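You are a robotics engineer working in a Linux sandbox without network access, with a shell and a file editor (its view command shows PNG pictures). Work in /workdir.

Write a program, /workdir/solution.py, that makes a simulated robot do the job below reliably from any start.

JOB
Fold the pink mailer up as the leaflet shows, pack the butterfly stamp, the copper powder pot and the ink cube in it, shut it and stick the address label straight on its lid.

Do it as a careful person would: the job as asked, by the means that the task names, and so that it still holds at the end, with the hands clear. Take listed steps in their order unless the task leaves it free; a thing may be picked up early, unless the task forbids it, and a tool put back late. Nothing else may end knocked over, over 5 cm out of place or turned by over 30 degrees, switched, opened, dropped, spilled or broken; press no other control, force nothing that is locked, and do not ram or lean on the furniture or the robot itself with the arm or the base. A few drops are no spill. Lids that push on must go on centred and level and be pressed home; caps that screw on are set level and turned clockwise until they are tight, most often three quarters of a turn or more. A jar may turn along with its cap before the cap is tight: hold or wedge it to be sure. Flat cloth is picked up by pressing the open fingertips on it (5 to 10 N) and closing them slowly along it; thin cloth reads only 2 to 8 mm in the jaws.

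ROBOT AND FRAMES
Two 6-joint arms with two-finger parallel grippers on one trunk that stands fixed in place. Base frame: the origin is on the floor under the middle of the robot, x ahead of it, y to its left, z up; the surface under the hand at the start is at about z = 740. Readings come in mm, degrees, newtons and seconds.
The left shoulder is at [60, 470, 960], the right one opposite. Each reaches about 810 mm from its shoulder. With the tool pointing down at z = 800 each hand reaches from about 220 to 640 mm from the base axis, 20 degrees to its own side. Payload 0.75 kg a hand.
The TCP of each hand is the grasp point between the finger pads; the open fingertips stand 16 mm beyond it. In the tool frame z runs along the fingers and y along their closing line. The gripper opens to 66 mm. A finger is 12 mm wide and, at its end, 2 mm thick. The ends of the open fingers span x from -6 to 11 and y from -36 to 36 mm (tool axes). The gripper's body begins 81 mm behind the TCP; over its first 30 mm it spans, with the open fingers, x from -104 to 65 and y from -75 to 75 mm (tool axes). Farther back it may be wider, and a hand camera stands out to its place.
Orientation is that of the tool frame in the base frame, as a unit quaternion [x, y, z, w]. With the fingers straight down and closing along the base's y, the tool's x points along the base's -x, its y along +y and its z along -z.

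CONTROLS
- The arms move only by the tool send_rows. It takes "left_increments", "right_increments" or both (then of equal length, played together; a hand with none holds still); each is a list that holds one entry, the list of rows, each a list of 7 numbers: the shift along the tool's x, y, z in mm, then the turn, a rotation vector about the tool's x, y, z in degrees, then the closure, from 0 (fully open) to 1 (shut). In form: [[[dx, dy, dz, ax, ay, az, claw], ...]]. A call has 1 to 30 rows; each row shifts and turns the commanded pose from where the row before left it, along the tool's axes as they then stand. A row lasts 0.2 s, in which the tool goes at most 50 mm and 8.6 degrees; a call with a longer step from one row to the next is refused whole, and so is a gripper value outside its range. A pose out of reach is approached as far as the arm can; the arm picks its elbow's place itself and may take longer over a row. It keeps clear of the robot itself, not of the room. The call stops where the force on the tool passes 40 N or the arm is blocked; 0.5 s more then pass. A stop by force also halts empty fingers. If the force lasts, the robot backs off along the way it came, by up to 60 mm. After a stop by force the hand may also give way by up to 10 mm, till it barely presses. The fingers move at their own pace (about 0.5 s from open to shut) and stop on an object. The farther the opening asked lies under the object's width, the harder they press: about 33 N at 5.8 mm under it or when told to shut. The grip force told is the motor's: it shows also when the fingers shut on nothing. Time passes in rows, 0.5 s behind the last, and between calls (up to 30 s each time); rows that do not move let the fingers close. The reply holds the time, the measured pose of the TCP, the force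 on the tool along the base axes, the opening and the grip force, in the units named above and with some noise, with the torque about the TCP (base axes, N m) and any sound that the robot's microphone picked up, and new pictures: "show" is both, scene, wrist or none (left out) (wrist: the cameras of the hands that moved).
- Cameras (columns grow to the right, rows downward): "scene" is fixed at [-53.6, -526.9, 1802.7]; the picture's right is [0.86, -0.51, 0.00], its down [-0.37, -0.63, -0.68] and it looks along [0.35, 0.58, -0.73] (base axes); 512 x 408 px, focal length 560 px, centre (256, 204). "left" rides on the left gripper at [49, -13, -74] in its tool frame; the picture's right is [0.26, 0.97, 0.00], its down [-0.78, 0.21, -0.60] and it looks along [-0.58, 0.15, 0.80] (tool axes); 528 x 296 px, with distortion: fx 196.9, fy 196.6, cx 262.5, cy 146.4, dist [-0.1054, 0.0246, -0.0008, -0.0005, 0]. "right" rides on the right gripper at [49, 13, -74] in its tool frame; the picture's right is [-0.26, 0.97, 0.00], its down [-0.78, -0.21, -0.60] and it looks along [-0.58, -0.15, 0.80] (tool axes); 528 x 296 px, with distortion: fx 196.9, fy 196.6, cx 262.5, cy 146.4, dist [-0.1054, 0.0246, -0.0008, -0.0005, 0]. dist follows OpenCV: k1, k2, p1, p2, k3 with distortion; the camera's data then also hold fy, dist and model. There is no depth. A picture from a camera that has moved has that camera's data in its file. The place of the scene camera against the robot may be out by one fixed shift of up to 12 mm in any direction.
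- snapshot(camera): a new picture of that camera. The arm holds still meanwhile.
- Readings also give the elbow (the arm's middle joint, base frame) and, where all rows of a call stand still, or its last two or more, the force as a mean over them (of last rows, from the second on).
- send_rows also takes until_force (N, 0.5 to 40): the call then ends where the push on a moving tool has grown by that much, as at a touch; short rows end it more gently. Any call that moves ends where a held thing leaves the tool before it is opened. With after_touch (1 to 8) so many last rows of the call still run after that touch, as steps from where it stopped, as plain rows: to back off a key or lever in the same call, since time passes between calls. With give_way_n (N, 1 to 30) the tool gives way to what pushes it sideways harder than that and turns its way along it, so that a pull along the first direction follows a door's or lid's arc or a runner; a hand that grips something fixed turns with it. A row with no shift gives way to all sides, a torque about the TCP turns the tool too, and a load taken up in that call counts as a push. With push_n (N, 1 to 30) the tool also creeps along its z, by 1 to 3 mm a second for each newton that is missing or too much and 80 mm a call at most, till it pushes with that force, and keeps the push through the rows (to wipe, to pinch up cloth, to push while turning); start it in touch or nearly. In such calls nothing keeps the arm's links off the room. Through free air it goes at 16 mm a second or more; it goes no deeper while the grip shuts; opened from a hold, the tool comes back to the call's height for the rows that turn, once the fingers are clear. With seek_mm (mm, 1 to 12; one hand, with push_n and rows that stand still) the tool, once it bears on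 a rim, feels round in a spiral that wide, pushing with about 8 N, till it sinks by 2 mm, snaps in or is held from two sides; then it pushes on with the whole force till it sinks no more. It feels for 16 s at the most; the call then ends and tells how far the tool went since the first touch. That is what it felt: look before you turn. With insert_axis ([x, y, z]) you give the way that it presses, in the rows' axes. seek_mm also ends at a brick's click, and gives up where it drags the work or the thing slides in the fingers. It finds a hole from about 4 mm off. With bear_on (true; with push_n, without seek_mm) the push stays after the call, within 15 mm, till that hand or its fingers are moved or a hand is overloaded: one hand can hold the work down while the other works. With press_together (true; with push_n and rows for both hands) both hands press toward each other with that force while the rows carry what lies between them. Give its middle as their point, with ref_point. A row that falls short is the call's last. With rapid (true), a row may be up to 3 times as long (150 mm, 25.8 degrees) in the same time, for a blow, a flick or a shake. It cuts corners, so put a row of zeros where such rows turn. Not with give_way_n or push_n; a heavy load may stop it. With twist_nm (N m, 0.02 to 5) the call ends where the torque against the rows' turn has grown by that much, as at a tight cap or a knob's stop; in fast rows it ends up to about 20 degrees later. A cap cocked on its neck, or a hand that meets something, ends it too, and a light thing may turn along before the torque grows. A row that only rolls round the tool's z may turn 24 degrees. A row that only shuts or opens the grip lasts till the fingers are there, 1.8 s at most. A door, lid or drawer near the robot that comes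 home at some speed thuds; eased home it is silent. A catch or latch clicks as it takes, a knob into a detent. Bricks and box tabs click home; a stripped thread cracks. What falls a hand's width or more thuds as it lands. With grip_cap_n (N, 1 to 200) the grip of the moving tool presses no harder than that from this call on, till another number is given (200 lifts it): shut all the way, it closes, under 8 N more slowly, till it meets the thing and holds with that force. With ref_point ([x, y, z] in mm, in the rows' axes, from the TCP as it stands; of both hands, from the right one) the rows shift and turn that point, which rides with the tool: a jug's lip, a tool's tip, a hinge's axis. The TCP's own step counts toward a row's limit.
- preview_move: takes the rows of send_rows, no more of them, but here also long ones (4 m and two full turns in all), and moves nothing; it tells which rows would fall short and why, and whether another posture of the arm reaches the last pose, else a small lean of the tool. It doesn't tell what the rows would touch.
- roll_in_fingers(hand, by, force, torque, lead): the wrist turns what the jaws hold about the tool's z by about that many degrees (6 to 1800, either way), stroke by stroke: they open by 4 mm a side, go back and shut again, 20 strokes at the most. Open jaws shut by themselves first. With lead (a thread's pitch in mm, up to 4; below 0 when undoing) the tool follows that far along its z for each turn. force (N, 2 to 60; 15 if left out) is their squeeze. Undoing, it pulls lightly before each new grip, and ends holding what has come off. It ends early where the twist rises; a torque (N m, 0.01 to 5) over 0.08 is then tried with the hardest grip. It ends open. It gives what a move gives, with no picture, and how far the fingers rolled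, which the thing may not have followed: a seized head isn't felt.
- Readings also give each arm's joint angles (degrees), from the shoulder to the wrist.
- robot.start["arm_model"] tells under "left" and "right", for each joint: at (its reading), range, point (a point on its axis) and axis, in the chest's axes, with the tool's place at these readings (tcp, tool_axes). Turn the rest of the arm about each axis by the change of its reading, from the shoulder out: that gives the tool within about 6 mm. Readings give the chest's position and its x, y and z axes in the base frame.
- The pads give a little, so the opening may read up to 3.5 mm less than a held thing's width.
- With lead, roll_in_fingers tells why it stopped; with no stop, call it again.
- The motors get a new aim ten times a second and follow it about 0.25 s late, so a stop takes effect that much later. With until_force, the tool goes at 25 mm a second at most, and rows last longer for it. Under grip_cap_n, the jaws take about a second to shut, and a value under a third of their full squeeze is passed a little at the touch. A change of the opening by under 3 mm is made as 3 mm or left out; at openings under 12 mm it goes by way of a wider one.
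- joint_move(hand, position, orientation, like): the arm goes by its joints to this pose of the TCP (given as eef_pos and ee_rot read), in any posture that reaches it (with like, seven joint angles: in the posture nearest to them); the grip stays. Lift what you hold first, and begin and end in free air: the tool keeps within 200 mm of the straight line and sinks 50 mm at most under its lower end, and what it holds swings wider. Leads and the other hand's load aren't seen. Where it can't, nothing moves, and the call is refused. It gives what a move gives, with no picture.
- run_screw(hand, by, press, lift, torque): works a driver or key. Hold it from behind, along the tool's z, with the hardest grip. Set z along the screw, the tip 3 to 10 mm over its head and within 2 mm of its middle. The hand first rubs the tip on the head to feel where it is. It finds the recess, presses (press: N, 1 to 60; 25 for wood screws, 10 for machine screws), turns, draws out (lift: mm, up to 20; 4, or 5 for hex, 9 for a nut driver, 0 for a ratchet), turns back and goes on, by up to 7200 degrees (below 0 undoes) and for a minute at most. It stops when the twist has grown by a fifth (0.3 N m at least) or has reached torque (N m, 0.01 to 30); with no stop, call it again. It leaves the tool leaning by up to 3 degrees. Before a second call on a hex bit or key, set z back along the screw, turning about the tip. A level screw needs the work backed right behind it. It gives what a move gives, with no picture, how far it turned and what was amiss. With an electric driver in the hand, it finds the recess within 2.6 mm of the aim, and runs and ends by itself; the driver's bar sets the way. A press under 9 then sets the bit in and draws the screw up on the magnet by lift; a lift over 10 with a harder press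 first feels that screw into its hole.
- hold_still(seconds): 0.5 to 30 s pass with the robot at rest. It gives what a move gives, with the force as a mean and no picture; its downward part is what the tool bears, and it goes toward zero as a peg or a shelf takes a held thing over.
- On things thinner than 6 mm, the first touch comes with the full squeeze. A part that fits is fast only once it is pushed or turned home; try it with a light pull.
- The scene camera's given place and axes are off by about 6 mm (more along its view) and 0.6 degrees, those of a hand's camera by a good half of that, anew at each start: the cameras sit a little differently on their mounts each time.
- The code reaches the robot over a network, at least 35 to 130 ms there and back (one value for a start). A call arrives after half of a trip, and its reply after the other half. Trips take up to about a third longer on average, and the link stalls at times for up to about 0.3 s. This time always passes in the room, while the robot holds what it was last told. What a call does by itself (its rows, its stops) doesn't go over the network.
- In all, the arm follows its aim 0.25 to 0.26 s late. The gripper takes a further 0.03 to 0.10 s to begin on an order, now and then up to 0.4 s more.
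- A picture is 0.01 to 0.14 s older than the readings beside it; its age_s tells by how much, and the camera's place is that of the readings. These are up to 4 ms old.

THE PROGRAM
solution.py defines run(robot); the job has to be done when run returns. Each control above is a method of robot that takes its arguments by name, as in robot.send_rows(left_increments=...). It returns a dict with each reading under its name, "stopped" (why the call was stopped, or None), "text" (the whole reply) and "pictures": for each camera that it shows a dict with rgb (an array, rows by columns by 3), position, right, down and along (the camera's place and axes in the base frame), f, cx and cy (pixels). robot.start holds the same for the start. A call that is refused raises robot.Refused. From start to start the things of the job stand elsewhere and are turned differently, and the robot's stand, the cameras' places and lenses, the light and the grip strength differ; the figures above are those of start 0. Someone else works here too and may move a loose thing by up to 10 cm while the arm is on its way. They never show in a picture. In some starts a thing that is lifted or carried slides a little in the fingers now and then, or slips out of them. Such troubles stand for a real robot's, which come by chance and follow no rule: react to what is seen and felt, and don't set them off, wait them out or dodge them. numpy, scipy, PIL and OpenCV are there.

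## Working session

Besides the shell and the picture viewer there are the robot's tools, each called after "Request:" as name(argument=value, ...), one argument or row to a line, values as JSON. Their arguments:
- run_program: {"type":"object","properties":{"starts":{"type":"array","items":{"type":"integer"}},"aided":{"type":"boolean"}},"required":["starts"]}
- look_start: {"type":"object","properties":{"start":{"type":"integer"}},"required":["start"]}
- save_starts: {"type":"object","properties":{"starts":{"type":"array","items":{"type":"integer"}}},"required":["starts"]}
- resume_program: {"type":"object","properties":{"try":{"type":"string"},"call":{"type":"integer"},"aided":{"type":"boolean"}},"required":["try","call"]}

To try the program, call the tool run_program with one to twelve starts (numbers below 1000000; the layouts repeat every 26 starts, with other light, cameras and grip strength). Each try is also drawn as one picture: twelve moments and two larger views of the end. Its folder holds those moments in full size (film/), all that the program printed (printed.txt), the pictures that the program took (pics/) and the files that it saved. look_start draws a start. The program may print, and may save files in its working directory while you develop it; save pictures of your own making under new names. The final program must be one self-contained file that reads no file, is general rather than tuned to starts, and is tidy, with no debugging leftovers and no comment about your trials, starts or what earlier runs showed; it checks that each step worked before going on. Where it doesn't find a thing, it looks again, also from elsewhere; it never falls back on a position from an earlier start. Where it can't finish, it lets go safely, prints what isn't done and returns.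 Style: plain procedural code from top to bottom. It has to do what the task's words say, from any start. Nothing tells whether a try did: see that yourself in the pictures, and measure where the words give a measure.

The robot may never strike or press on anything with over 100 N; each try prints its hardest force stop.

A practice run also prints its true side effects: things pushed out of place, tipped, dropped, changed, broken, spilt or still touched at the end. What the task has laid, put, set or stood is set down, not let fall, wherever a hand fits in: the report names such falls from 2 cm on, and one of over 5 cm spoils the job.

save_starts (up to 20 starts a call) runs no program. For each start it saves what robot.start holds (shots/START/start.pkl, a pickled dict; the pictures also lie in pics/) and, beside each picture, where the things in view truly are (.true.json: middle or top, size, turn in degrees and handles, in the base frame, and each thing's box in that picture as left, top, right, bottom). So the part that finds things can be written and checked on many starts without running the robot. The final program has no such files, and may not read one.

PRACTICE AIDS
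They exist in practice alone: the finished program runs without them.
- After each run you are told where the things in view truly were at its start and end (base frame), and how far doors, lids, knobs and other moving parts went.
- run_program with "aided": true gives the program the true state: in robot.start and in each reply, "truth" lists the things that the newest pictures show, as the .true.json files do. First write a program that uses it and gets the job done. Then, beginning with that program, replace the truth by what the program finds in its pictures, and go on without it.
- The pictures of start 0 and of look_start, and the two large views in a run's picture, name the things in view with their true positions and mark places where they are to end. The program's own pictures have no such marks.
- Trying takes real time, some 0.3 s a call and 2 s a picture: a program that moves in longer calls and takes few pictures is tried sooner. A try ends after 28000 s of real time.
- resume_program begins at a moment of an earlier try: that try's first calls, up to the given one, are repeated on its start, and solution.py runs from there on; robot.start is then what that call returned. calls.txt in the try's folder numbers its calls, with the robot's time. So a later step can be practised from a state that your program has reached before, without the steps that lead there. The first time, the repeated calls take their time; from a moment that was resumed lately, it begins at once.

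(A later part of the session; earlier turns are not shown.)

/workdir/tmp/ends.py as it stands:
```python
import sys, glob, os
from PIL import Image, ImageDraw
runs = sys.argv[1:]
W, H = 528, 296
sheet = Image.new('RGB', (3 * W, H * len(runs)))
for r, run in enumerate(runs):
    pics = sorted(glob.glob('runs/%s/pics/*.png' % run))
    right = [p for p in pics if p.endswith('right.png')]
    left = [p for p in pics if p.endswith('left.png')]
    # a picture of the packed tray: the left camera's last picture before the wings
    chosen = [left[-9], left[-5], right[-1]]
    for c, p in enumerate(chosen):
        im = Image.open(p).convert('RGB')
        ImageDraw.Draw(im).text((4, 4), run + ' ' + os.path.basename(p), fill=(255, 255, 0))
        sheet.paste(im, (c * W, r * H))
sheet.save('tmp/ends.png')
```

Request:
run_program(
  starts=[1025,1026,1027,1028,1029,1022],
)

```text
start 1025: the program ran to its end; ended at 1343 s after 630 calls; force stops 0; side effects: none; picture: runs/099_start1025/film.png
truly, at the start (base frame, mm): pink mailer middle [346.0, -3.0, 741.0], turned -83.0 degrees; butterfly stamp middle [357.0, 435.0, 752.0], turned -20.0 degrees; pink mailer inside top [350.0, -3.0, 743.0], turned -83.0 degrees; copper powder pot middle [487.0, 204.0, 758.0], turned 89.0 degrees; ink cube middle [504.0, 374.0, 750.0], turned -10.0 degrees; address label middle [486.0, -287.0, 815.0], turned -86.0 degrees; pink mailer right outer wall middle [359.0, -117.0, 741.0], turned to -0.0 degrees (shut 90.0, open 0.0); pink mailer back wall middle [423.0, 6.0, 741.0], turned to -0.0 degrees (shut 90.0, open 0.0); pink mailer right wall top middle [362.0, -147.0, 741.0], turned to -0.0 degrees (shut 90.0, open 0.0); pink mailer right back ear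 middle [434.0, -101.0, 741.0], turned to 0.0 degrees (shut 90.0, open 0.0); pink mailer front wall middle [268.0, -12.0, 741.0], turned to 0.0 degrees (shut 90.0, open 0.0); pink mailer right front ear middle [282.0, -119.0, 741.0], turned to -0.0 degrees (shut 90.0, open 0.0); pink mailer right inner wall middle [365.0, -176.0, 741.0], turned to -0.0 degrees (shut 90.0, open 0.0); pink mailer right lid wing middle [511.0, -81.0, 741.0], turned to 0.0 degrees (shut 90.0, open 0.0); pink mailer lid middle [499.0, 14.0, 741.0], turned to -0.0 degrees (shut 90.0, open 0.0); pink mailer left outer wall middle [332.0, 111.0, 741.0], turned to -0.0 degrees (shut 90.0, open 0.0)
truly, at the end (base frame, mm): address label middle [408.0, -16.0, 794.0], turned -91.0 degrees; label feeder middle [524.0, -285.0, 777.0], turned -86.0 degrees; pink mailer left wall top middle [413.0, 91.0, 794.0], turned to 94.6 degrees (shut 90.0, open 0.0); pink mailer right wall top middle [409.0, -80.0, 795.0], turned to 82.7 degrees (shut 90.0, open 0.0); pink mailer left outer wall middle [413.0, 94.0, 768.0], turned to 89.5 degrees (shut 90.0, open 0.0); pink mailer right outer wall middle [409.0, -83.0, 768.0], turned to 89.5 degrees (shut 90.0, open 0.0); pink mailer left inner wall middle [413.0, 87.0, 768.0], turned to 84.6 degrees (shut 90.0, open 0.0); pink mailer left lid wing middle [414.0, 81.0, 773.0], turned to 93.2 degrees (shut 90.0, open 0.0); pink mailer right inner wall middle [409.0, -76.0, 770.0], turned to 96.4 degrees (shut 90.0, open 0.0); pink mailer lid middle [412.0, 6.0, 792.0], turned to 91.5 degrees (shut 90.0, open 0.0); pink mailer front wall middle [359.0, 7.0, 768.0], turned to 89.3 degrees (shut 90.0, open 0.0)
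truly, parts that move: pink mailer right outer wall turns from 90 (shut) to 0 (open) degrees: -0 at the start, -0 to 90.5 on the way, 89.5 at the end; pink mailer back wall turns from 90 (shut) to 0 (open) degrees: -0 at the start, -0.2 to 91.3 on the way, 91.2 at the end; pink mailer right wall top turns from 90 (shut) to 0 (open) degrees: -0 at the start, -0 to 98.9 on the way, 82.7 at the end; pink mailer right back ear turns from 90 (shut) to 0 (open) degrees: 0 at the start, 0 to 172 on the way, 89.9 at the end; pink mailer front wall turns from 90 (shut) to 0 (open) degrees: 0 at the start, 0 to 159 on the way, 89.3 at the end; pink mailer right front ear turns from 90 (shut) to 0 (open) degrees: -0 at the start, -70.8 to 170.9 on the way, 89.4 at the end; pink mailer right inner wall turns from 90 (shut) to 0 (open) degrees: -0 at the start, -0 to 107.4 on the way, 96.4 at the end; pink mailer right lid wing turns from 90 (shut) to 0 (open) degrees: 0 at the start, 0 to 172 on the way, 93 at the end

start 1026: the program ran to its end; ended at 1395 s after 650 calls; force stops 1, the hardest at 40 N; side effects: none; picture: runs/099_start1026/film.png
truly, at the start (base frame, mm): pink mailer middle [393.0, -30.0, 741.0], turned -83.0 degrees; butterfly stamp middle [516.0, 293.0, 752.0], turned -97.0 degrees; pink mailer inside top [397.0, -29.0, 743.0], turned -83.0 degrees; copper powder pot middle [411.0, 291.0, 758.0], turned -75.0 degrees; ink cube middle [626.0, 372.0, 750.0], turned 13.0 degrees; address label middle [594.0, -343.0, 815.0], turned -129.0 degrees; pink mailer left inner wall middle [370.0, 143.0, 741.0], turned to -0.0 degrees (shut 90.0, open 0.0); pink mailer left wall top middle [374.0, 114.0, 741.0], turned to -0.0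 degrees (shut 90.0, open 0.0); pink mailer left outer wall middle [378.0, 85.0, 741.0], turned to -0.0 degrees (shut 90.0, open 0.0); pink mailer left front ear middle [303.0, 67.0, 741.0], turned to -0.0 degrees (shut 90.0, open 0.0); pink mailer left back ear middle [455.0, 87.0, 741.0], turned to 0.0 degrees (shut 90.0, open 0.0); pink mailer front wall middle [316.0, -40.0, 741.0], turned to 0.0 degrees (shut 90.0, open 0.0); pink mailer right front ear middle [331.0, -146.0, 741.0], turned to -0.0 degrees (shut 90.0, open 0.0); pink mailer left lid wing middle [534.0, 86.0, 741.0], turned to 0.0 degrees (shut 90.0, open 0.0); pink mailer right outer wall middle [408.0, -144.0, 741.0], turned to -0.0 degrees (shut 90.0, open 0.0); pink mailer right wall top middle [411.0, -173.0, 741.0], turned to -0.0 degrees (shut 90.0, open 0.0)
truly, at the end (base frame, mm): address label middle [406.0, -12.0, 794.0], turned -91.0 degrees; pink mailer left wall top middle [408.0, 92.0, 794.0], turned to 94.7 degrees (shut 90.0, open 0.0); pink mailer right wall top middle [403.0, -78.0, 795.0], turned to 82.6 degrees (shut 90.0, open 0.0); label feeder middle [624.0, -367.0, 777.0], turned -129.0 degrees; pink mailer left outer wall middle [408.0, 95.0, 768.0], turned to 89.5 degrees (shut 90.0, open 0.0); pink mailer right outer wall middle [403.0, -82.0, 768.0], turned to 89.5 degrees (shut 90.0, open 0.0); pink mailer left lid wing middle [409.0, 83.0, 773.0], turned to 92.5 degrees (shut 90.0, open 0.0); pink mailer right inner wall middle [403.0, -75.0, 770.0], turned to 96.6 degrees (shut 90.0, open 0.0); pink mailer front wall middle [354.0, 8.0, 768.0], turned to 89.3 degrees (shut 90.0, open 0.0); pink mailer lid middle [406.0, 7.0, 792.0], turned to 91.5 degrees (shut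 90.0, open 0.0)
truly, parts that move: pink mailer left inner wall turns from 90 (shut) to 0 (open) degrees: -0 at the start, -0.1 to 106.7 on the way, 84.5 at the end; pink mailer left wall top turns from 90 (shut) to 0 (open) degrees: -0 at the start, -0 to 99.3 on the way, 94.7 at the end; pink mailer left outer wall turns from 90 (shut) to 0 (open) degrees: -0 at the start, -0 to 90.5 on the way, 89.5 at the end; pink mailer left front ear turns from 90 (shut) to 0 (open) degrees: -0 at the start, -74.4 to 164.9 on the way, 89.4 at the end; pink mailer left back ear turns from 90 (shut) to 0 (open) degrees: 0 at the start, 0 to 172 on the way, 89.4 at the end; pink mailer front wall turns from 90 (shut) to 0 (open) degrees: 0 at the start, 0 to 160.1 on the way, 89.3 at the end; pink mailer right front ear turns from 90 (shut) to 0 (open) degrees: -0 at the start, -74.4 to 166.4 on the way, 89.4 at the end; pink mailer left lid wing turns from 90 (shut) to 0 (open) degrees: 0 at the start, 0 to 172 on the way, 92.5 at the end

start 1027: the program ran to its end; ended at 1386 s after 648 calls; force stops 1, the hardest at 40 N; side effects: none; picture: runs/099_start1027/film.png
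truly, at the start (base frame, mm): pink mailer middle [365.0, 93.0, 741.0], turned -110.0 degrees; butterfly stamp middle [443.0, 388.0, 752.0], turned -125.0 degrees; pink mailer inside top [368.0, 92.0, 743.0], turned -110.0 degrees; copper powder pot middle [535.0, 223.0, 758.0], turned 39.0 degrees; ink cube middle [344.0, 403.0, 750.0], turned -111.0 degrees; address label middle [472.0, -217.0, 815.0], turned -102.0 degrees; pink mailer left inner wall middle [423.0, 257.0, 741.0], turned to -0.0 degrees (shut 90.0, open 0.0); pink mailer left front ear middle [329.0, 220.0, 741.0], turned to -0.0 degrees (shut 90.0, open 0.0); pink mailer left wall top middle [413.0, 229.0, 741.0], turned to -0.0 degrees (shut 90.0, open 0.0); pink mailer left outer wall middle [403.0, 201.0, 741.0], turned to -0.0 degrees (shut 90.0, open 0.0); pink mailer right wall top middle [316.0, -43.0, 741.0], turned to -0.0 degrees (shut 90.0, open 0.0); pink mailer left back ear middle [473.0, 168.0, 741.0], turned to 0.0 degrees (shut 90.0, open 0.0); pink mailer right outer wall middle [326.0, -15.0, 741.0], turned to -0.0 degrees (shut 90.0, open 0.0); pink mailer right front ear middle [256.0, 18.0, 741.0], turned to -0.0 degrees (shut 90.0, open 0.0); pink mailer right inner wall middle [306.0, -71.0, 741.0], turned to -0.0 degrees (shut 90.0, open 0.0); pink mailer front wall middle [291.0, 119.0, 741.0], turned to 0.0 degrees (shut 90.0, open 0.0)
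truly, at the end (base frame, mm): address label middle [406.0, -21.0, 794.0], turned -89.0 degrees; label feeder middle [510.0, -224.0, 777.0], turned -102.0 degrees; pink mailer left wall top middle [402.0, 88.0, 794.0], turned to 94.8 degrees (shut 90.0, open 0.0); pink mailer right wall top middle [403.0, -83.0, 795.0], turned to 85.1 degrees (shut 90.0, open 0.0); pink mailer left outer wall middle [402.0, 91.0, 768.0], turned to 89.5 degrees (shut 90.0, open 0.0); pink mailer right outer wall middle [403.0, -86.0, 768.0], turned to 89.5 degrees (shut 90.0, open 0.0); pink mailer left inner wall middle [402.0, 84.0, 768.0], turned to 84.4 degrees (shut 90.0, open 0.0); pink mailer left lid wing middle [402.0, 78.0, 773.0], turned to 93.3 degrees (shut 90.0, open 0.0); pink mailer right inner wall middle [403.0, -79.0, 769.0], turned to 94.1 degrees (shut 90.0, open 0.0); pink mailer right lid wing middle [404.0, -73.0, 773.0], turned to 94.3 degrees (shut 90.0, open 0.0); pink mailer lid middle [403.0, 2.0, 792.0], turned to 91.5 degrees (shut 90.0, open 0.0); pink mailer front wall middle [351.0, 2.0, 768.0], turned to 89.3 degrees (shut 90.0, open 0.0)
truly, parts that move: pink mailer left inner wall turns from 90 (shut) to 0 (open) degrees: -0 at the start, -0 to 107.1 on the way, 84.4 at the end; pink mailer left front ear turns from 90 (shut) to 0 (open) degrees: -0 at the start, -60.5 to 172 on the way, 89.4 at the end; pink mailer left wall top turns from 90 (shut) to 0 (open) degrees: -0 at the start, -0 to 98.8 on the way, 94.8 at the end; pink mailer left outer wall turns from 90 (shut) to 0 (open) degrees: -0 at the start, -0 to 90.5 on the way, 89.5 at the end; pink mailer right wall top turns from 90 (shut) to 0 (open) degrees: -0 at the start, -0 to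 99.1 on the way, 85.1 at the end; pink mailer left back ear turns from 90 (shut) to 0 (open) degrees: 0 at the start, 0 to 172 on the way, 89.4 at the end; pink mailer right outer wall turns from 90 (shut) to 0 (open) degrees: -0 at the start, -0.1 to 90.5 on the way, 89.5 at the end; pink mailer right front ear turns from 90 (shut) to 0 (open) degrees: -0 at the start, -60.5 to 169.8 on the way, 89.4 at the end

start 1028: the program ran to its end; ended at 1368 s after 635 calls; force stops 0; side effects: none; picture: runs/099_start1028/film.png
truly, at the start (base frame, mm): pink mailer middle [333.0, -14.0, 741.0], turned -76.0 degrees; butterfly stamp middle [352.0, 253.0, 752.0], turned 50.0 degrees; pink mailer inside top [337.0, -13.0, 743.0], turned -76.0 degrees; copper powder pot middle [432.0, 247.0, 758.0], turned -67.0 degrees; ink cube middle [522.0, 238.0, 750.0], turned -45.0 degrees; address label middle [514.0, -321.0, 815.0], turned -128.0 degrees; pink mailer front wall middle [258.0, -32.0, 741.0], turned to 0.0 degrees (shut 90.0, open 0.0); pink mailer right front ear middle [284.0, -136.0, 741.0], turned to -0.0 degrees (shut 90.0, open 0.0); pink mailer right outer wall middle [360.0, -126.0, 741.0], turned to -0.0 degrees (shut 90.0, open 0.0); pink mailer right wall top middle [367.0, -155.0, 741.0], turned to -0.0 degrees (shut 90.0, open 0.0); pink mailer right inner wall middle [374.0, -183.0, 741.0], turned to -0.0 degrees (shut 90.0, open 0.0); pink mailer left front ear middle [234.0, 72.0, 741.0], turned to -0.0 degrees (shut 90.0, open 0.0); pink mailer back wall middle [409.0, 4.0, 741.0], turned to -0.0 degrees (shut 90.0, open 0.0); pink mailer right back ear middle [433.0, -100.0, 741.0], turned to 0.0 degrees (shut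 90.0, open 0.0); pink mailer left outer wall middle [306.0, 98.0, 741.0], turned to -0.0 degrees (shut 90.0, open 0.0); pink mailer left wall top middle [299.0, 127.0, 741.0], turned to -0.0 degrees (shut 90.0, open 0.0)
truly, at the end (base frame, mm): address label middle [401.0, -22.0, 794.0], turned -91.0 degrees; label feeder middle [544.0, -345.0, 777.0], turned -128.0 degrees; pink mailer right wall top middle [403.0, -84.0, 794.0], turned to 93.2 degrees (shut 90.0, open 0.0); pink mailer left wall top middle [409.0, 86.0, 794.0], turned to 94.8 degrees (shut 90.0, open 0.0); pink mailer right outer wall middle [403.0, -87.0, 768.0], turned to 89.5 degrees (shut 90.0, open 0.0); pink mailer left outer wall middle [409.0, 89.0, 768.0], turned to 89.5 degrees (shut 90.0, open 0.0); pink mailer right inner wall middle [404.0, -80.0, 768.0], turned to 86.0 degrees (shut 90.0, open 0.0); pink mailer left lid wing middle [409.0, 74.0, 773.0], turned to 101.3 degrees (shut 90.0, open 0.0); pink mailer front wall middle [354.0, 3.0, 768.0], turned to 89.3 degrees (shut 90.0, open 0.0); pink mailer lid middle [407.0, 1.0, 792.0], turned to 91.5 degrees (shut 90.0, open 0.0)
truly, parts that move: pink mailer front wall turns from 90 (shut) to 0 (open) degrees: 0 at the start, 0 to 161.1 on the way, 89.3 at the end; pink mailer right front ear turns from 90 (shut) to 0 (open) degrees: -0 at the start, -77.7 to 167 on the way, 89.4 at the end; pink mailer right outer wall turns from 90 (shut) to 0 (open) degrees: -0 at the start, -0 to 90.5 on the way, 89.5 at the end; pink mailer right wall top turns from 90 (shut) to 0 (open) degrees: -0 at the start, -0 to 99.5 on the way, 93.2 at the end; pink mailer right inner wall turns from 90 (shut) to 0 (open) degrees: -0 at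 the start, -0 to 106.6 on the way, 86 at the end; pink mailer left front ear turns from 90 (shut) to 0 (open) degrees: -0 at the start, -77.7 to 164.9 on the way, 89.4 at the end; pink mailer back wall turns from 90 (shut) to 0 (open) degrees: -0 at the start, -0 to 91.2 on the way, 91.2 at the end; pink mailer right back ear turns from 90 (shut) to 0 (open) degrees: 0 at the start, 0 to 172 on the way, 89.4 at the end

start 1029: the program ran to its end; ended at 1529 s after 673 calls; force stops 0; side effects: none; picture: runs/099_start1029/film.png
truly, at the start (base frame, mm): pink mailer middle [421.0, 45.0, 741.0], turned 79.0 degrees; butterfly stamp middle [502.0, 407.0, 752.0], turned -88.0 degrees; pink mailer inside top [417.0, 45.0, 743.0], turned 79.0 degrees; copper powder pot middle [574.0, 299.0, 758.0], turned -32.0 degrees; ink cube middle [477.0, 340.0, 750.0], turned 164.0 degrees; address label middle [346.0, -294.0, 815.0], turned -66.0 degrees; pink mailer left back ear middle [326.0, -46.0, 741.0], turned to 0.0 degrees (shut 90.0, open 0.0); pink mailer left outer wall middle [399.0, -68.0, 741.0], turned to -0.0 degrees (shut 90.0, open 0.0); pink mailer left wall top middle [394.0, -98.0, 741.0], turned to -0.0 degrees (shut 90.0, open 0.0); pink mailer back wall middle [344.0, 60.0, 741.0], turned to -0.0 degrees (shut 90.0, open 0.0); pink mailer left lid wing middle [251.0, -20.0, 741.0], turned to 0.0 degrees (shut 90.0, open 0.0); pink mailer left inner wall middle [388.0, -126.0, 741.0], turned to 0.0 degrees (shut 90.0, open 0.0); pink mailer lid middle [269.0, 74.0, 741.0], turned to -0.0 degrees (shut 90.0, open 0.0); pink mailer left front ear middle [476.0, -75.0, 741.0], turned to -0.0 degrees (shut 90.0, open 0.0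); pink mailer right inner wall middle [454.0, 215.0, 741.0], turned to -0.0 degrees (shut 90.0, open 0.0); pink mailer front wall middle [497.0, 30.0, 741.0], turned to 0.0 degrees (shut 90.0, open 0.0)
truly, at the end (base frame, mm): address label middle [401.0, -22.0, 794.0], turned -90.0 degrees; label feeder middle [381.0, -279.0, 777.0], turned -66.0 degrees; pink mailer right wall top middle [403.0, -86.0, 795.0], turned to 83.0 degrees (shut 90.0, open 0.0); pink mailer left wall top middle [402.0, 85.0, 794.0], turned to 93.9 degrees (shut 90.0, open 0.0); pink mailer right outer wall middle [403.0, -89.0, 768.0], turned to 89.5 degrees (shut 90.0, open 0.0); pink mailer right inner wall middle [403.0, -82.0, 770.0], turned to 96.2 degrees (shut 90.0, open 0.0); pink mailer left outer wall middle [402.0, 88.0, 768.0], turned to 89.5 degrees (shut 90.0, open 0.0); pink mailer left inner wall middle [402.0, 81.0, 768.0], turned to 85.4 degrees (shut 90.0, open 0.0); pink mailer left lid wing middle [402.0, 75.0, 773.0], turned to 93.9 degrees (shut 90.0, open 0.0); pink mailer lid middle [403.0, -1.0, 792.0], turned to 91.5 degrees (shut 90.0, open 0.0); pink mailer front wall middle [350.0, -1.0, 768.0], turned to 89.3 degrees (shut 90.0, open 0.0)
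truly, parts that move: pink mailer left back ear turns from 90 (shut) to 0 (open) degrees: 0 at the start, 0 to 172 on the way, 89.4 at the end; pink mailer left outer wall turns from 90 (shut) to 0 (open) degrees: -0 at the start, -0 to 90.5 on the way, 89.5 at the end; pink mailer left wall top turns from 90 (shut) to 0 (open) degrees: -0 at the start, -0 to 99.4 on the way, 93.9 at the end; pink mailer back wall turns from 90 (shut) to 0 (open) degrees: -0 at the start, -0.1 to 91.4 on the way, 91.2 at the end; pink mailer left lid wing turns from 90 (shut) to 0 (open) degrees: 0 at the start, 0 to 172 on the way, 93.9 at the end; pink mailer left inner wall turns from 90 (shut) to 0 (open) degrees: 0 at the start, 0 to 105.8 on the way, 85.4 at the end; pink mailer lid turns from 90 (shut) to 0 (open) degrees: -0 at the start, -1.2 to 91.5 on the way, 91.5 at the end; pink mailer left front ear turns from 90 (shut) to 0 (open) degrees: -0 at the start, -68.5 to 165.2 on the way, 89.4 at the end

start 1022: the program ran to its end; ended at 1442 s after 682 calls; force stops 0; side effects: none; picture: runs/099_start1022/film.png
truly, at the start (base frame, mm): pink mailer middle [292.0, -75.0, 741.0], turned -89.0 degrees; butterfly stamp middle [440.0, 152.0, 752.0], turned -25.0 degrees; pink mailer inside top [296.0, -75.0, 743.0], turned -89.0 degrees; copper powder pot middle [488.0, 248.0, 758.0], turned 5.0 degrees; ink cube middle [299.0, 207.0, 750.0], turned -150.0 degrees; address label middle [441.0, -305.0, 815.0], turned -112.0 degrees; pink mailer right back ear middle [371.0, -181.0, 741.0], turned to 0.0 degrees (shut 90.0, open 0.0); pink mailer right lid wing middle [449.0, -168.0, 741.0], turned to 0.0 degrees (shut 90.0, open 0.0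); pink mailer back wall middle [371.0, -74.0, 741.0], turned to -0.0 degrees (shut 90.0, open 0.0); pink mailer right outer wall middle [294.0, -190.0, 741.0], turned to -0.0 degrees (shut 90.0, open 0.0); pink mailer lid middle [447.0, -72.0, 741.0], turned to -0.0 degrees (shut 90.0, open 0.0); pink mailer right wall top middle [295.0, -220.0, 741.0], turned to -0.0 degrees (shut 90.0, open 0.0); pink mailer right inner wall middle [296.0, -249.0, 741.0], turned to 0.0 degrees (shut 90.0, open 0.0); label feeder middle [476.0, -319.0, 777.0], turned -112.0 degrees; pink mailer tuck flap middle [520.0, -71.0, 741.0], turned to -0.0 degrees (shut 90.0, open 0.0); pink mailer right front ear middle [218.0, -184.0, 741.0], turned to -0.0 degrees (shut 90.0, open 0.0)
truly, at the end (base frame, mm): address label middle [402.0, -30.0, 794.0], turned -92.0 degrees; label feeder middle [476.0, -319.0, 777.0], turned -112.0 degrees; pink mailer right wall top middle [400.0, -92.0, 794.0], turned to 92.9 degrees (shut 90.0, open 0.0); pink mailer right outer wall middle [400.0, -96.0, 768.0], turned to 89.5 degrees (shut 90.0, open 0.0); pink mailer left wall top middle [406.0, 78.0, 794.0], turned to 94.8 degrees (shut 90.0, open 0.0); pink mailer right inner wall middle [400.0, -88.0, 768.0], turned to 86.3 degrees (shut 90.0, open 0.0); pink mailer left outer wall middle [406.0, 81.0, 768.0], turned to 89.5 degrees (shut 90.0, open 0.0); pink mailer left lid wing middle [406.0, 69.0, 773.0], turned to 93.9 degrees (shut 90.0, open 0.0); pink mailer lid middle [403.0, -7.0, 792.0], turned to 91.5 degrees (shut 90.0, open 0.0); pink mailer front wall middle [351.0, -5.0, 768.0], turned to 89.3 degrees (shut 90.0, open 0.0)
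truly, parts that move: pink mailer right back ear turns from 90 (shut) to 0 (open) degrees: 0 at the start, 0 to 172 on the way, 89.4 at the end; pink mailer right lid wing turns from 90 (shut) to 0 (open) degrees: 0 at the start, 0 to 172 on the way, 99.9 at the end; pink mailer back wall turns from 90 (shut) to 0 (open) degrees: -0 at the start, -0 to 91.3 on the way, 91.2 at the end; pink mailer right outer wall turns from 90 (shut) to 0 (open) degrees: -0 at the start, -0 to 90.6 on the way, 89.5 at the end; pink mailer lid turns from 90 (shut) to 0 (open) degrees: -0 at the start, -0.9 to 91.5 on the way, 91.5 at the end; pink mailer right wall top turns from 90 (shut) to 0 (open) degrees: -0 at the start, -0 to 99.3 on the way, 92.9 at the end; pink mailer right inner wall turns from 90 (shut) to 0 (open) degrees: 0 at the start, 0 to 110.9 on the way, 86.3 at the end; pink mailer tuck flap turns from 90 (shut) to 0 (open) degrees: -0 at the start, -0 to 117.5 on the way, 88 at the end
```

```bash
cd /workdir; for r in runs/099_*; do echo $r $(cat $r/printed.txt | cut -c1-300); done; python3 tmp/ends.py 099_start1025 099_start1026 099_start1027 099_start1028 099_start1029 099_start1022
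```

```text
runs/099_start1022
runs/099_start1025
runs/099_start1026
runs/099_start1027
runs/099_start1028
runs/099_start1029
```

View /workdir/tmp/ends.png

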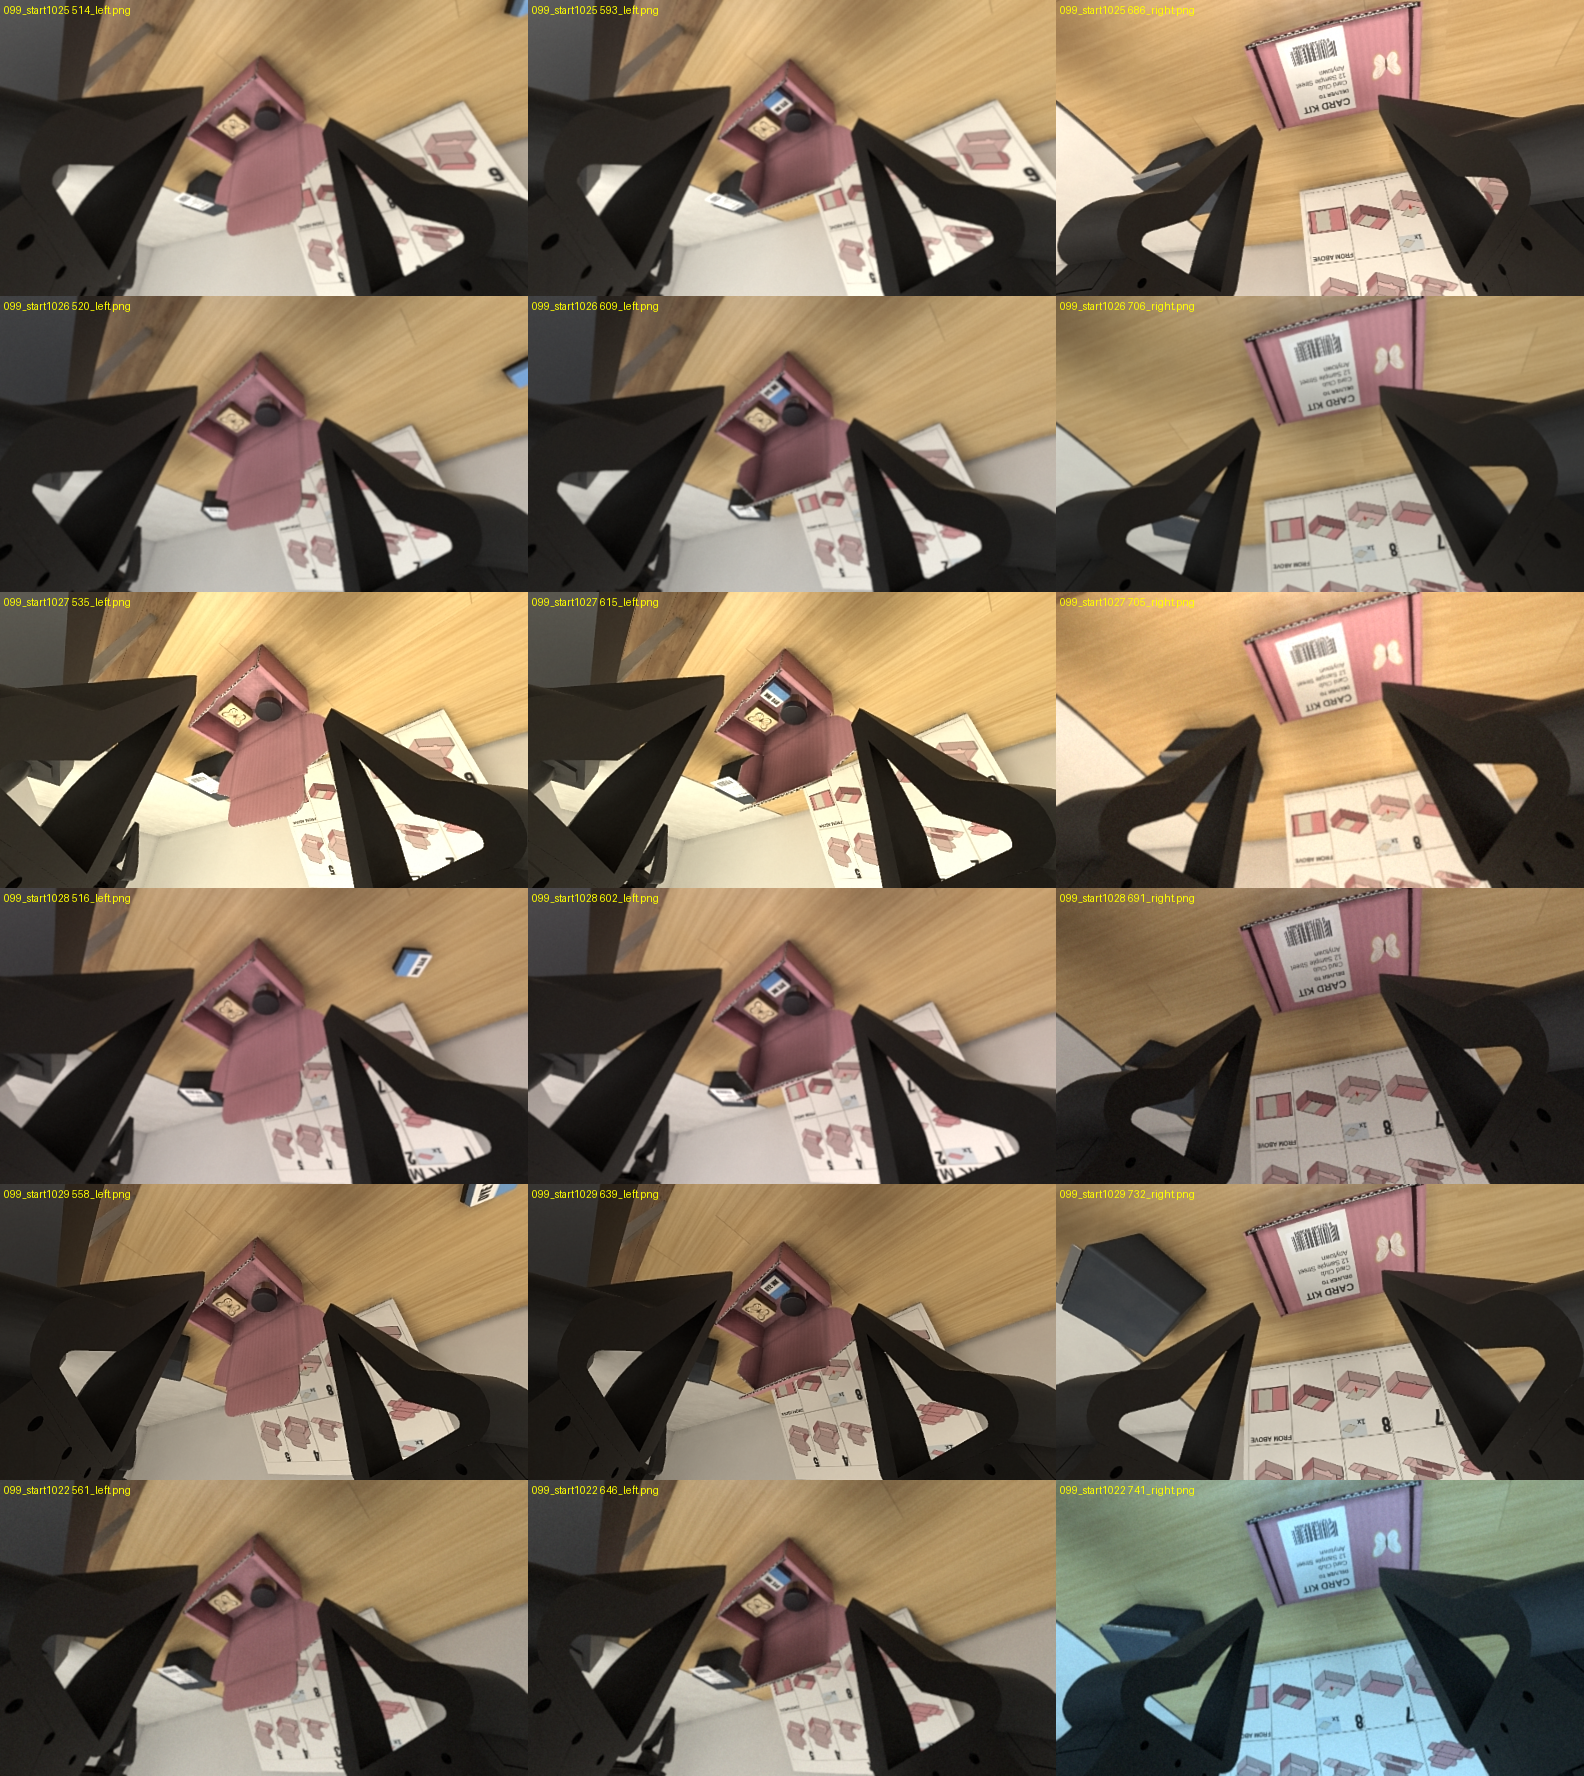

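Request:
run_program(
  starts=[1031,1032,1033,1034,1035,1036,1037,1038,1039,1040,1041,1042],
)

```text
start 1031: the program ran to its end; ended at 1401 s after 651 calls; force stops 0; side effects: none; picture: runs/100_start1031/film.png
truly, at the start (base frame, mm): pink mailer middle [403.0, 100.0, 741.0], turned -71.0 degrees; butterfly stamp middle [487.0, 354.0, 752.0], turned -22.0 degrees; pink mailer inside top [407.0, 102.0, 743.0], turned -71.0 degrees; copper powder pot middle [536.0, 500.0, 758.0], turned -21.0 degrees; ink cube middle [600.0, 364.0, 750.0], turned 102.0 degrees; address label middle [403.0, -245.0, 815.0], turned -74.0 degrees; pink mailer left inner wall middle [347.0, 265.0, 741.0], turned to -0.0 degrees (shut 90.0, open 0.0); pink mailer left wall top middle [356.0, 237.0, 741.0], turned to -0.0 degrees (shut 90.0, open 0.0); pink mailer left outer wall middle [366.0, 209.0, 741.0], turned to -0.0 degrees (shut 90.0, open 0.0); pink mailer left back ear middle [441.0, 227.0, 741.0], turned to 0.0 degrees (shut 90.0, open 0.0); pink mailer right front ear middle [366.0, -26.0, 741.0], turned to -0.0 degrees (shut 90.0, open 0.0); pink mailer front wall middle [330.0, 75.0, 741.0], turned to 0.0 degrees (shut 90.0, open 0.0); pink mailer left front ear middle [296.0, 177.0, 741.0], turned to -0.0 degrees (shut 90.0, open 0.0); pink mailer left lid wing middle [519.0, 241.0, 741.0], turned to 0.0 degrees (shut 90.0, open 0.0); pink mailer right outer wall middle [441.0, -9.0, 741.0], turned to -0.0 degrees (shut 90.0, open 0.0); pink mailer right wall top middle [450.0, -37.0, 741.0], turned to -0.0 degrees (shut 90.0, open 0.0)
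truly, at the end (base frame, mm): address label middle [412.0, -14.0, 794.0], turned -89.0 degrees; label feeder middle [440.0, -234.0, 777.0], turned -74.0 degrees; pink mailer left wall top middle [409.0, 95.0, 794.0], turned to 94.8 degrees (shut 90.0, open 0.0); pink mailer left outer wall middle [409.0, 99.0, 768.0], turned to 89.5 degrees (shut 90.0, open 0.0); pink mailer right wall top middle [410.0, -75.0, 795.0], turned to 84.7 degrees (shut 90.0, open 0.0); pink mailer left lid wing middle [409.0, 86.0, 773.0], turned to 93.4 degrees (shut 90.0, open 0.0); pink mailer right outer wall middle [410.0, -78.0, 768.0], turned to 89.5 degrees (shut 90.0, open 0.0); pink mailer right inner wall middle [410.0, -71.0, 769.0], turned to 94.5 degrees (shut 90.0, open 0.0); pink mailer lid middle [410.0, 10.0, 792.0], turned to 91.5 degrees (shut 90.0, open 0.0); pink mailer front wall middle [358.0, 10.0, 768.0], turned to 89.3 degrees (shut 90.0, open 0.0)
truly, parts that move: pink mailer left inner wall turns from 90 (shut) to 0 (open) degrees: -0 at the start, -0 to 106.4 on the way, 84.4 at the end; pink mailer left wall top turns from 90 (shut) to 0 (open) degrees: -0 at the start, -0 to 99.3 on the way, 94.8 at the end; pink mailer left outer wall turns from 90 (shut) to 0 (open) degrees: -0 at the start, -0 to 90.5 on the way, 89.5 at the end; pink mailer left back ear turns from 90 (shut) to 0 (open) degrees: 0 at the start, 0 to 172 on the way, 89.4 at the end; pink mailer right front ear turns from 90 (shut) to 0 (open) degrees: -0 at the start, -75.9 to 172 on the way, 89.4 at the end; pink mailer front wall turns from 90 (shut) to 0 (open) degrees: 0 at the start, 0 to 160.5 on the way, 89.3 at the end; pink mailer left front ear turns from 90 (shut) to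 0 (open) degrees: -0 at the start, -75.9 to 166.9 on the way, 89.4 at the end; pink mailer left lid wing turns from 90 (shut) to 0 (open) degrees: 0 at the start, 0 to 172 on the way, 93.4 at the end

start 1032: the program ran to its end; ended at 1444 s after 656 calls; force stops 1, the hardest at 40 N; side effects: none; picture: runs/100_start1032/film.png
truly, at the start (base frame, mm): pink mailer middle [341.0, 54.0, 741.0], turned -76.0 degrees; butterfly stamp middle [546.0, 306.0, 752.0], turned 96.0 degrees; pink mailer inside top [345.0, 55.0, 743.0], turned -76.0 degrees; copper powder pot middle [276.0, 349.0, 758.0], turned 39.0 degrees; ink cube middle [346.0, 440.0, 750.0], turned 133.0 degrees; address label middle [376.0, -312.0, 815.0], turned -88.0 degrees; pink mailer front wall middle [266.0, 35.0, 741.0], turned to 0.0 degrees (shut 90.0, open 0.0); pink mailer left inner wall middle [298.0, 223.0, 741.0], turned to -0.0 degrees (shut 90.0, open 0.0); pink mailer right front ear middle [294.0, -69.0, 741.0], turned to -0.0 degrees (shut 90.0, open 0.0); pink mailer left wall top middle [305.0, 195.0, 741.0], turned to -0.0 degrees (shut 90.0, open 0.0); pink mailer left back ear middle [388.0, 177.0, 741.0], turned to 0.0 degrees (shut 90.0, open 0.0); pink mailer right outer wall middle [370.0, -57.0, 741.0], turned to -0.0 degrees (shut 90.0, open 0.0); pink mailer left outer wall middle [312.0, 166.0, 741.0], turned to -0.0 degrees (shut 90.0, open 0.0); pink mailer right wall top middle [377.0, -86.0, 741.0], turned to -0.0 degrees (shut 90.0, open 0.0); pink mailer left front ear middle [240.0, 139.0, 741.0], turned to -0.0 degrees (shut 90.0, open 0.0); pink mailer left lid wing middle [467.0, 186.0, 741.0], turned to 0.0 degrees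 (shut 90.0, open 0.0)
truly, at the end (base frame, mm): address label middle [406.0, -25.0, 794.0], turned -91.0 degrees; label feeder middle [414.0, -311.0, 777.0], turned -88.0 degrees; pink mailer left wall top middle [415.0, 83.0, 794.0], turned to 94.8 degrees (shut 90.0, open 0.0); pink mailer right wall top middle [411.0, -88.0, 795.0], turned to 87.0 degrees (shut 90.0, open 0.0); pink mailer left outer wall middle [415.0, 86.0, 768.0], turned to 89.5 degrees (shut 90.0, open 0.0); pink mailer right outer wall middle [411.0, -91.0, 768.0], turned to 89.5 degrees (shut 90.0, open 0.0); pink mailer left inner wall middle [415.0, 79.0, 768.0], turned to 84.4 degrees (shut 90.0, open 0.0); pink mailer left lid wing middle [415.0, 73.0, 773.0], turned to 93.3 degrees (shut 90.0, open 0.0); pink mailer right inner wall middle [411.0, -84.0, 769.0], turned to 92.2 degrees (shut 90.0, open 0.0); pink mailer front wall middle [361.0, -1.0, 768.0], turned to 89.3 degrees (shut 90.0, open 0.0); pink mailer lid middle [413.0, -3.0, 792.0], turned to 91.5 degrees (shut 90.0, open 0.0)
truly, parts that move: pink mailer front wall turns from 90 (shut) to 0 (open) degrees: 0 at the start, 0 to 158.9 on the way, 89.3 at the end; pink mailer left inner wall turns from 90 (shut) to 0 (open) degrees: -0 at the start, -0 to 106.6 on the way, 84.4 at the end; pink mailer right front ear turns from 90 (shut) to 0 (open) degrees: -0 at the start, -72.9 to 172 on the way, 89.4 at the end; pink mailer left wall top turns from 90 (shut) to 0 (open) degrees: -0 at the start, -0 to 99.2 on the way, 94.8 at the end; pink mailer left back ear turns from 90 (shut) to 0 (open) degrees: 0 at the start, 0 to 172 on the way, 89.4 at the end; pink mailer right outer wall turns from 90 (shut) to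 0 (open) degrees: -0 at the start, -0 to 90.5 on the way, 89.5 at the end; pink mailer left outer wall turns from 90 (shut) to 0 (open) degrees: -0 at the start, -0 to 90.5 on the way, 89.5 at the end; pink mailer right wall top turns from 90 (shut) to 0 (open) degrees: -0 at the start, -0 to 98.7 on the way, 87 at the end

start 1033: the program ran to its end; ended at 1360 s after 634 calls; force stops 0; side effects: none; picture: runs/100_start1033/film.png
truly, at the start (base frame, mm): pink mailer middle [303.0, 123.0, 741.0], turned -113.0 degrees; butterfly stamp middle [346.0, 401.0, 752.0], turned 148.0 degrees; pink mailer inside top [307.0, 122.0, 743.0], turned -113.0 degrees; copper powder pot middle [551.0, 280.0, 758.0], turned -150.0 degrees; ink cube middle [292.0, 491.0, 750.0], turned 126.0 degrees; address label middle [429.0, -179.0, 815.0], turned -91.0 degrees; pink mailer right outer wall middle [259.0, 17.0, 741.0], turned to -0.0 degrees (shut 90.0, open 0.0); pink mailer right wall top middle [247.0, -10.0, 741.0], turned to -0.0 degrees (shut 90.0, open 0.0); pink mailer right back ear middle [332.0, -5.0, 741.0], turned to 0.0 degrees (shut 90.0, open 0.0); pink mailer right inner wall middle [236.0, -37.0, 741.0], turned to -0.0 degrees (shut 90.0, open 0.0); pink mailer right front ear middle [191.0, 54.0, 741.0], turned to -0.0 degrees (shut 90.0, open 0.0); pink mailer back wall middle [375.0, 93.0, 741.0], turned to -0.0 degrees (shut 90.0, open 0.0); pink mailer front wall middle [232.0, 154.0, 741.0], turned to 0.0 degrees (shut 90.0, open 0.0); pink mailer right lid wing middle [409.0, -26.0, 741.0], turned to 0.0 degrees (shut 90.0, open 0.0); pink mailer lid middle [446.0, 63.0, 741.0], turned to -0.0 degrees (shut 90.0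, open 0.0); pink mailer left back ear middle [416.0, 192.0, 741.0], turned to 0.0 degrees (shut 90.0, open 0.0)
truly, at the end (base frame, mm): address label middle [394.0, 1.0, 794.0], turned -93.0 degrees; label feeder middle [468.0, -180.0, 777.0], turned -91.0 degrees; pink mailer left wall top middle [398.0, 109.0, 794.0], turned to 94.9 degrees (shut 90.0, open 0.0); pink mailer left outer wall middle [398.0, 112.0, 768.0], turned to 89.5 degrees (shut 90.0, open 0.0); pink mailer left inner wall middle [398.0, 105.0, 768.0], turned to 84.3 degrees (shut 90.0, open 0.0); pink mailer left lid wing middle [398.0, 99.0, 773.0], turned to 93.3 degrees (shut 90.0, open 0.0); pink mailer right wall top middle [389.0, -62.0, 794.0], turned to 93.2 degrees (shut 90.0, open 0.0); pink mailer right outer wall middle [389.0, -65.0, 768.0], turned to 89.5 degrees (shut 90.0, open 0.0); pink mailer right inner wall middle [389.0, -58.0, 768.0], turned to 86.0 degrees (shut 90.0, open 0.0); pink mailer lid middle [394.0, 23.0, 792.0], turned to 91.5 degrees (shut 90.0, open 0.0); pink mailer front wall middle [342.0, 26.0, 768.0], turned to 89.3 degrees (shut 90.0, open 0.0); pink mailer back wall middle [445.0, 21.0, 768.0], turned to 91.2 degrees (shut 90.0, open 0.0)
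truly, parts that move: pink mailer right outer wall turns from 90 (shut) to 0 (open) degrees: -0 at the start, -0 to 90.5 on the way, 89.5 at the end; pink mailer right wall top turns from 90 (shut) to 0 (open) degrees: -0 at the start, -0 to 99.9 on the way, 93.2 at the end; pink mailer right back ear turns from 90 (shut) to 0 (open) degrees: 0 at the start, 0 to 172 on the way, 90.1 at the end; pink mailer right inner wall turns from 90 (shut) to 0 (open) degrees: -0 at the start, -0 to 105.7 on the way, 86 at the end; pink mailer right front ear turns from 90 (shut) to 0 (open) degrees: -0 at the start, -73.7 to 169.9 on the way, 89.4 at the end; pink mailer back wall turns from 90 (shut) to 0 (open) degrees: -0 at the start, -0 to 91.2 on the way, 91.2 at the end; pink mailer front wall turns from 90 (shut) to 0 (open) degrees: 0 at the start, 0 to 159.8 on the way, 89.3 at the end; pink mailer right lid wing turns from 90 (shut) to 0 (open) degrees: 0 at the start, 0 to 172 on the way, 94.4 at the end

start 1034: the program ran to its end; ended at 1428 s after 676 calls; force stops 0; side effects: none; picture: runs/100_start1034/film.png
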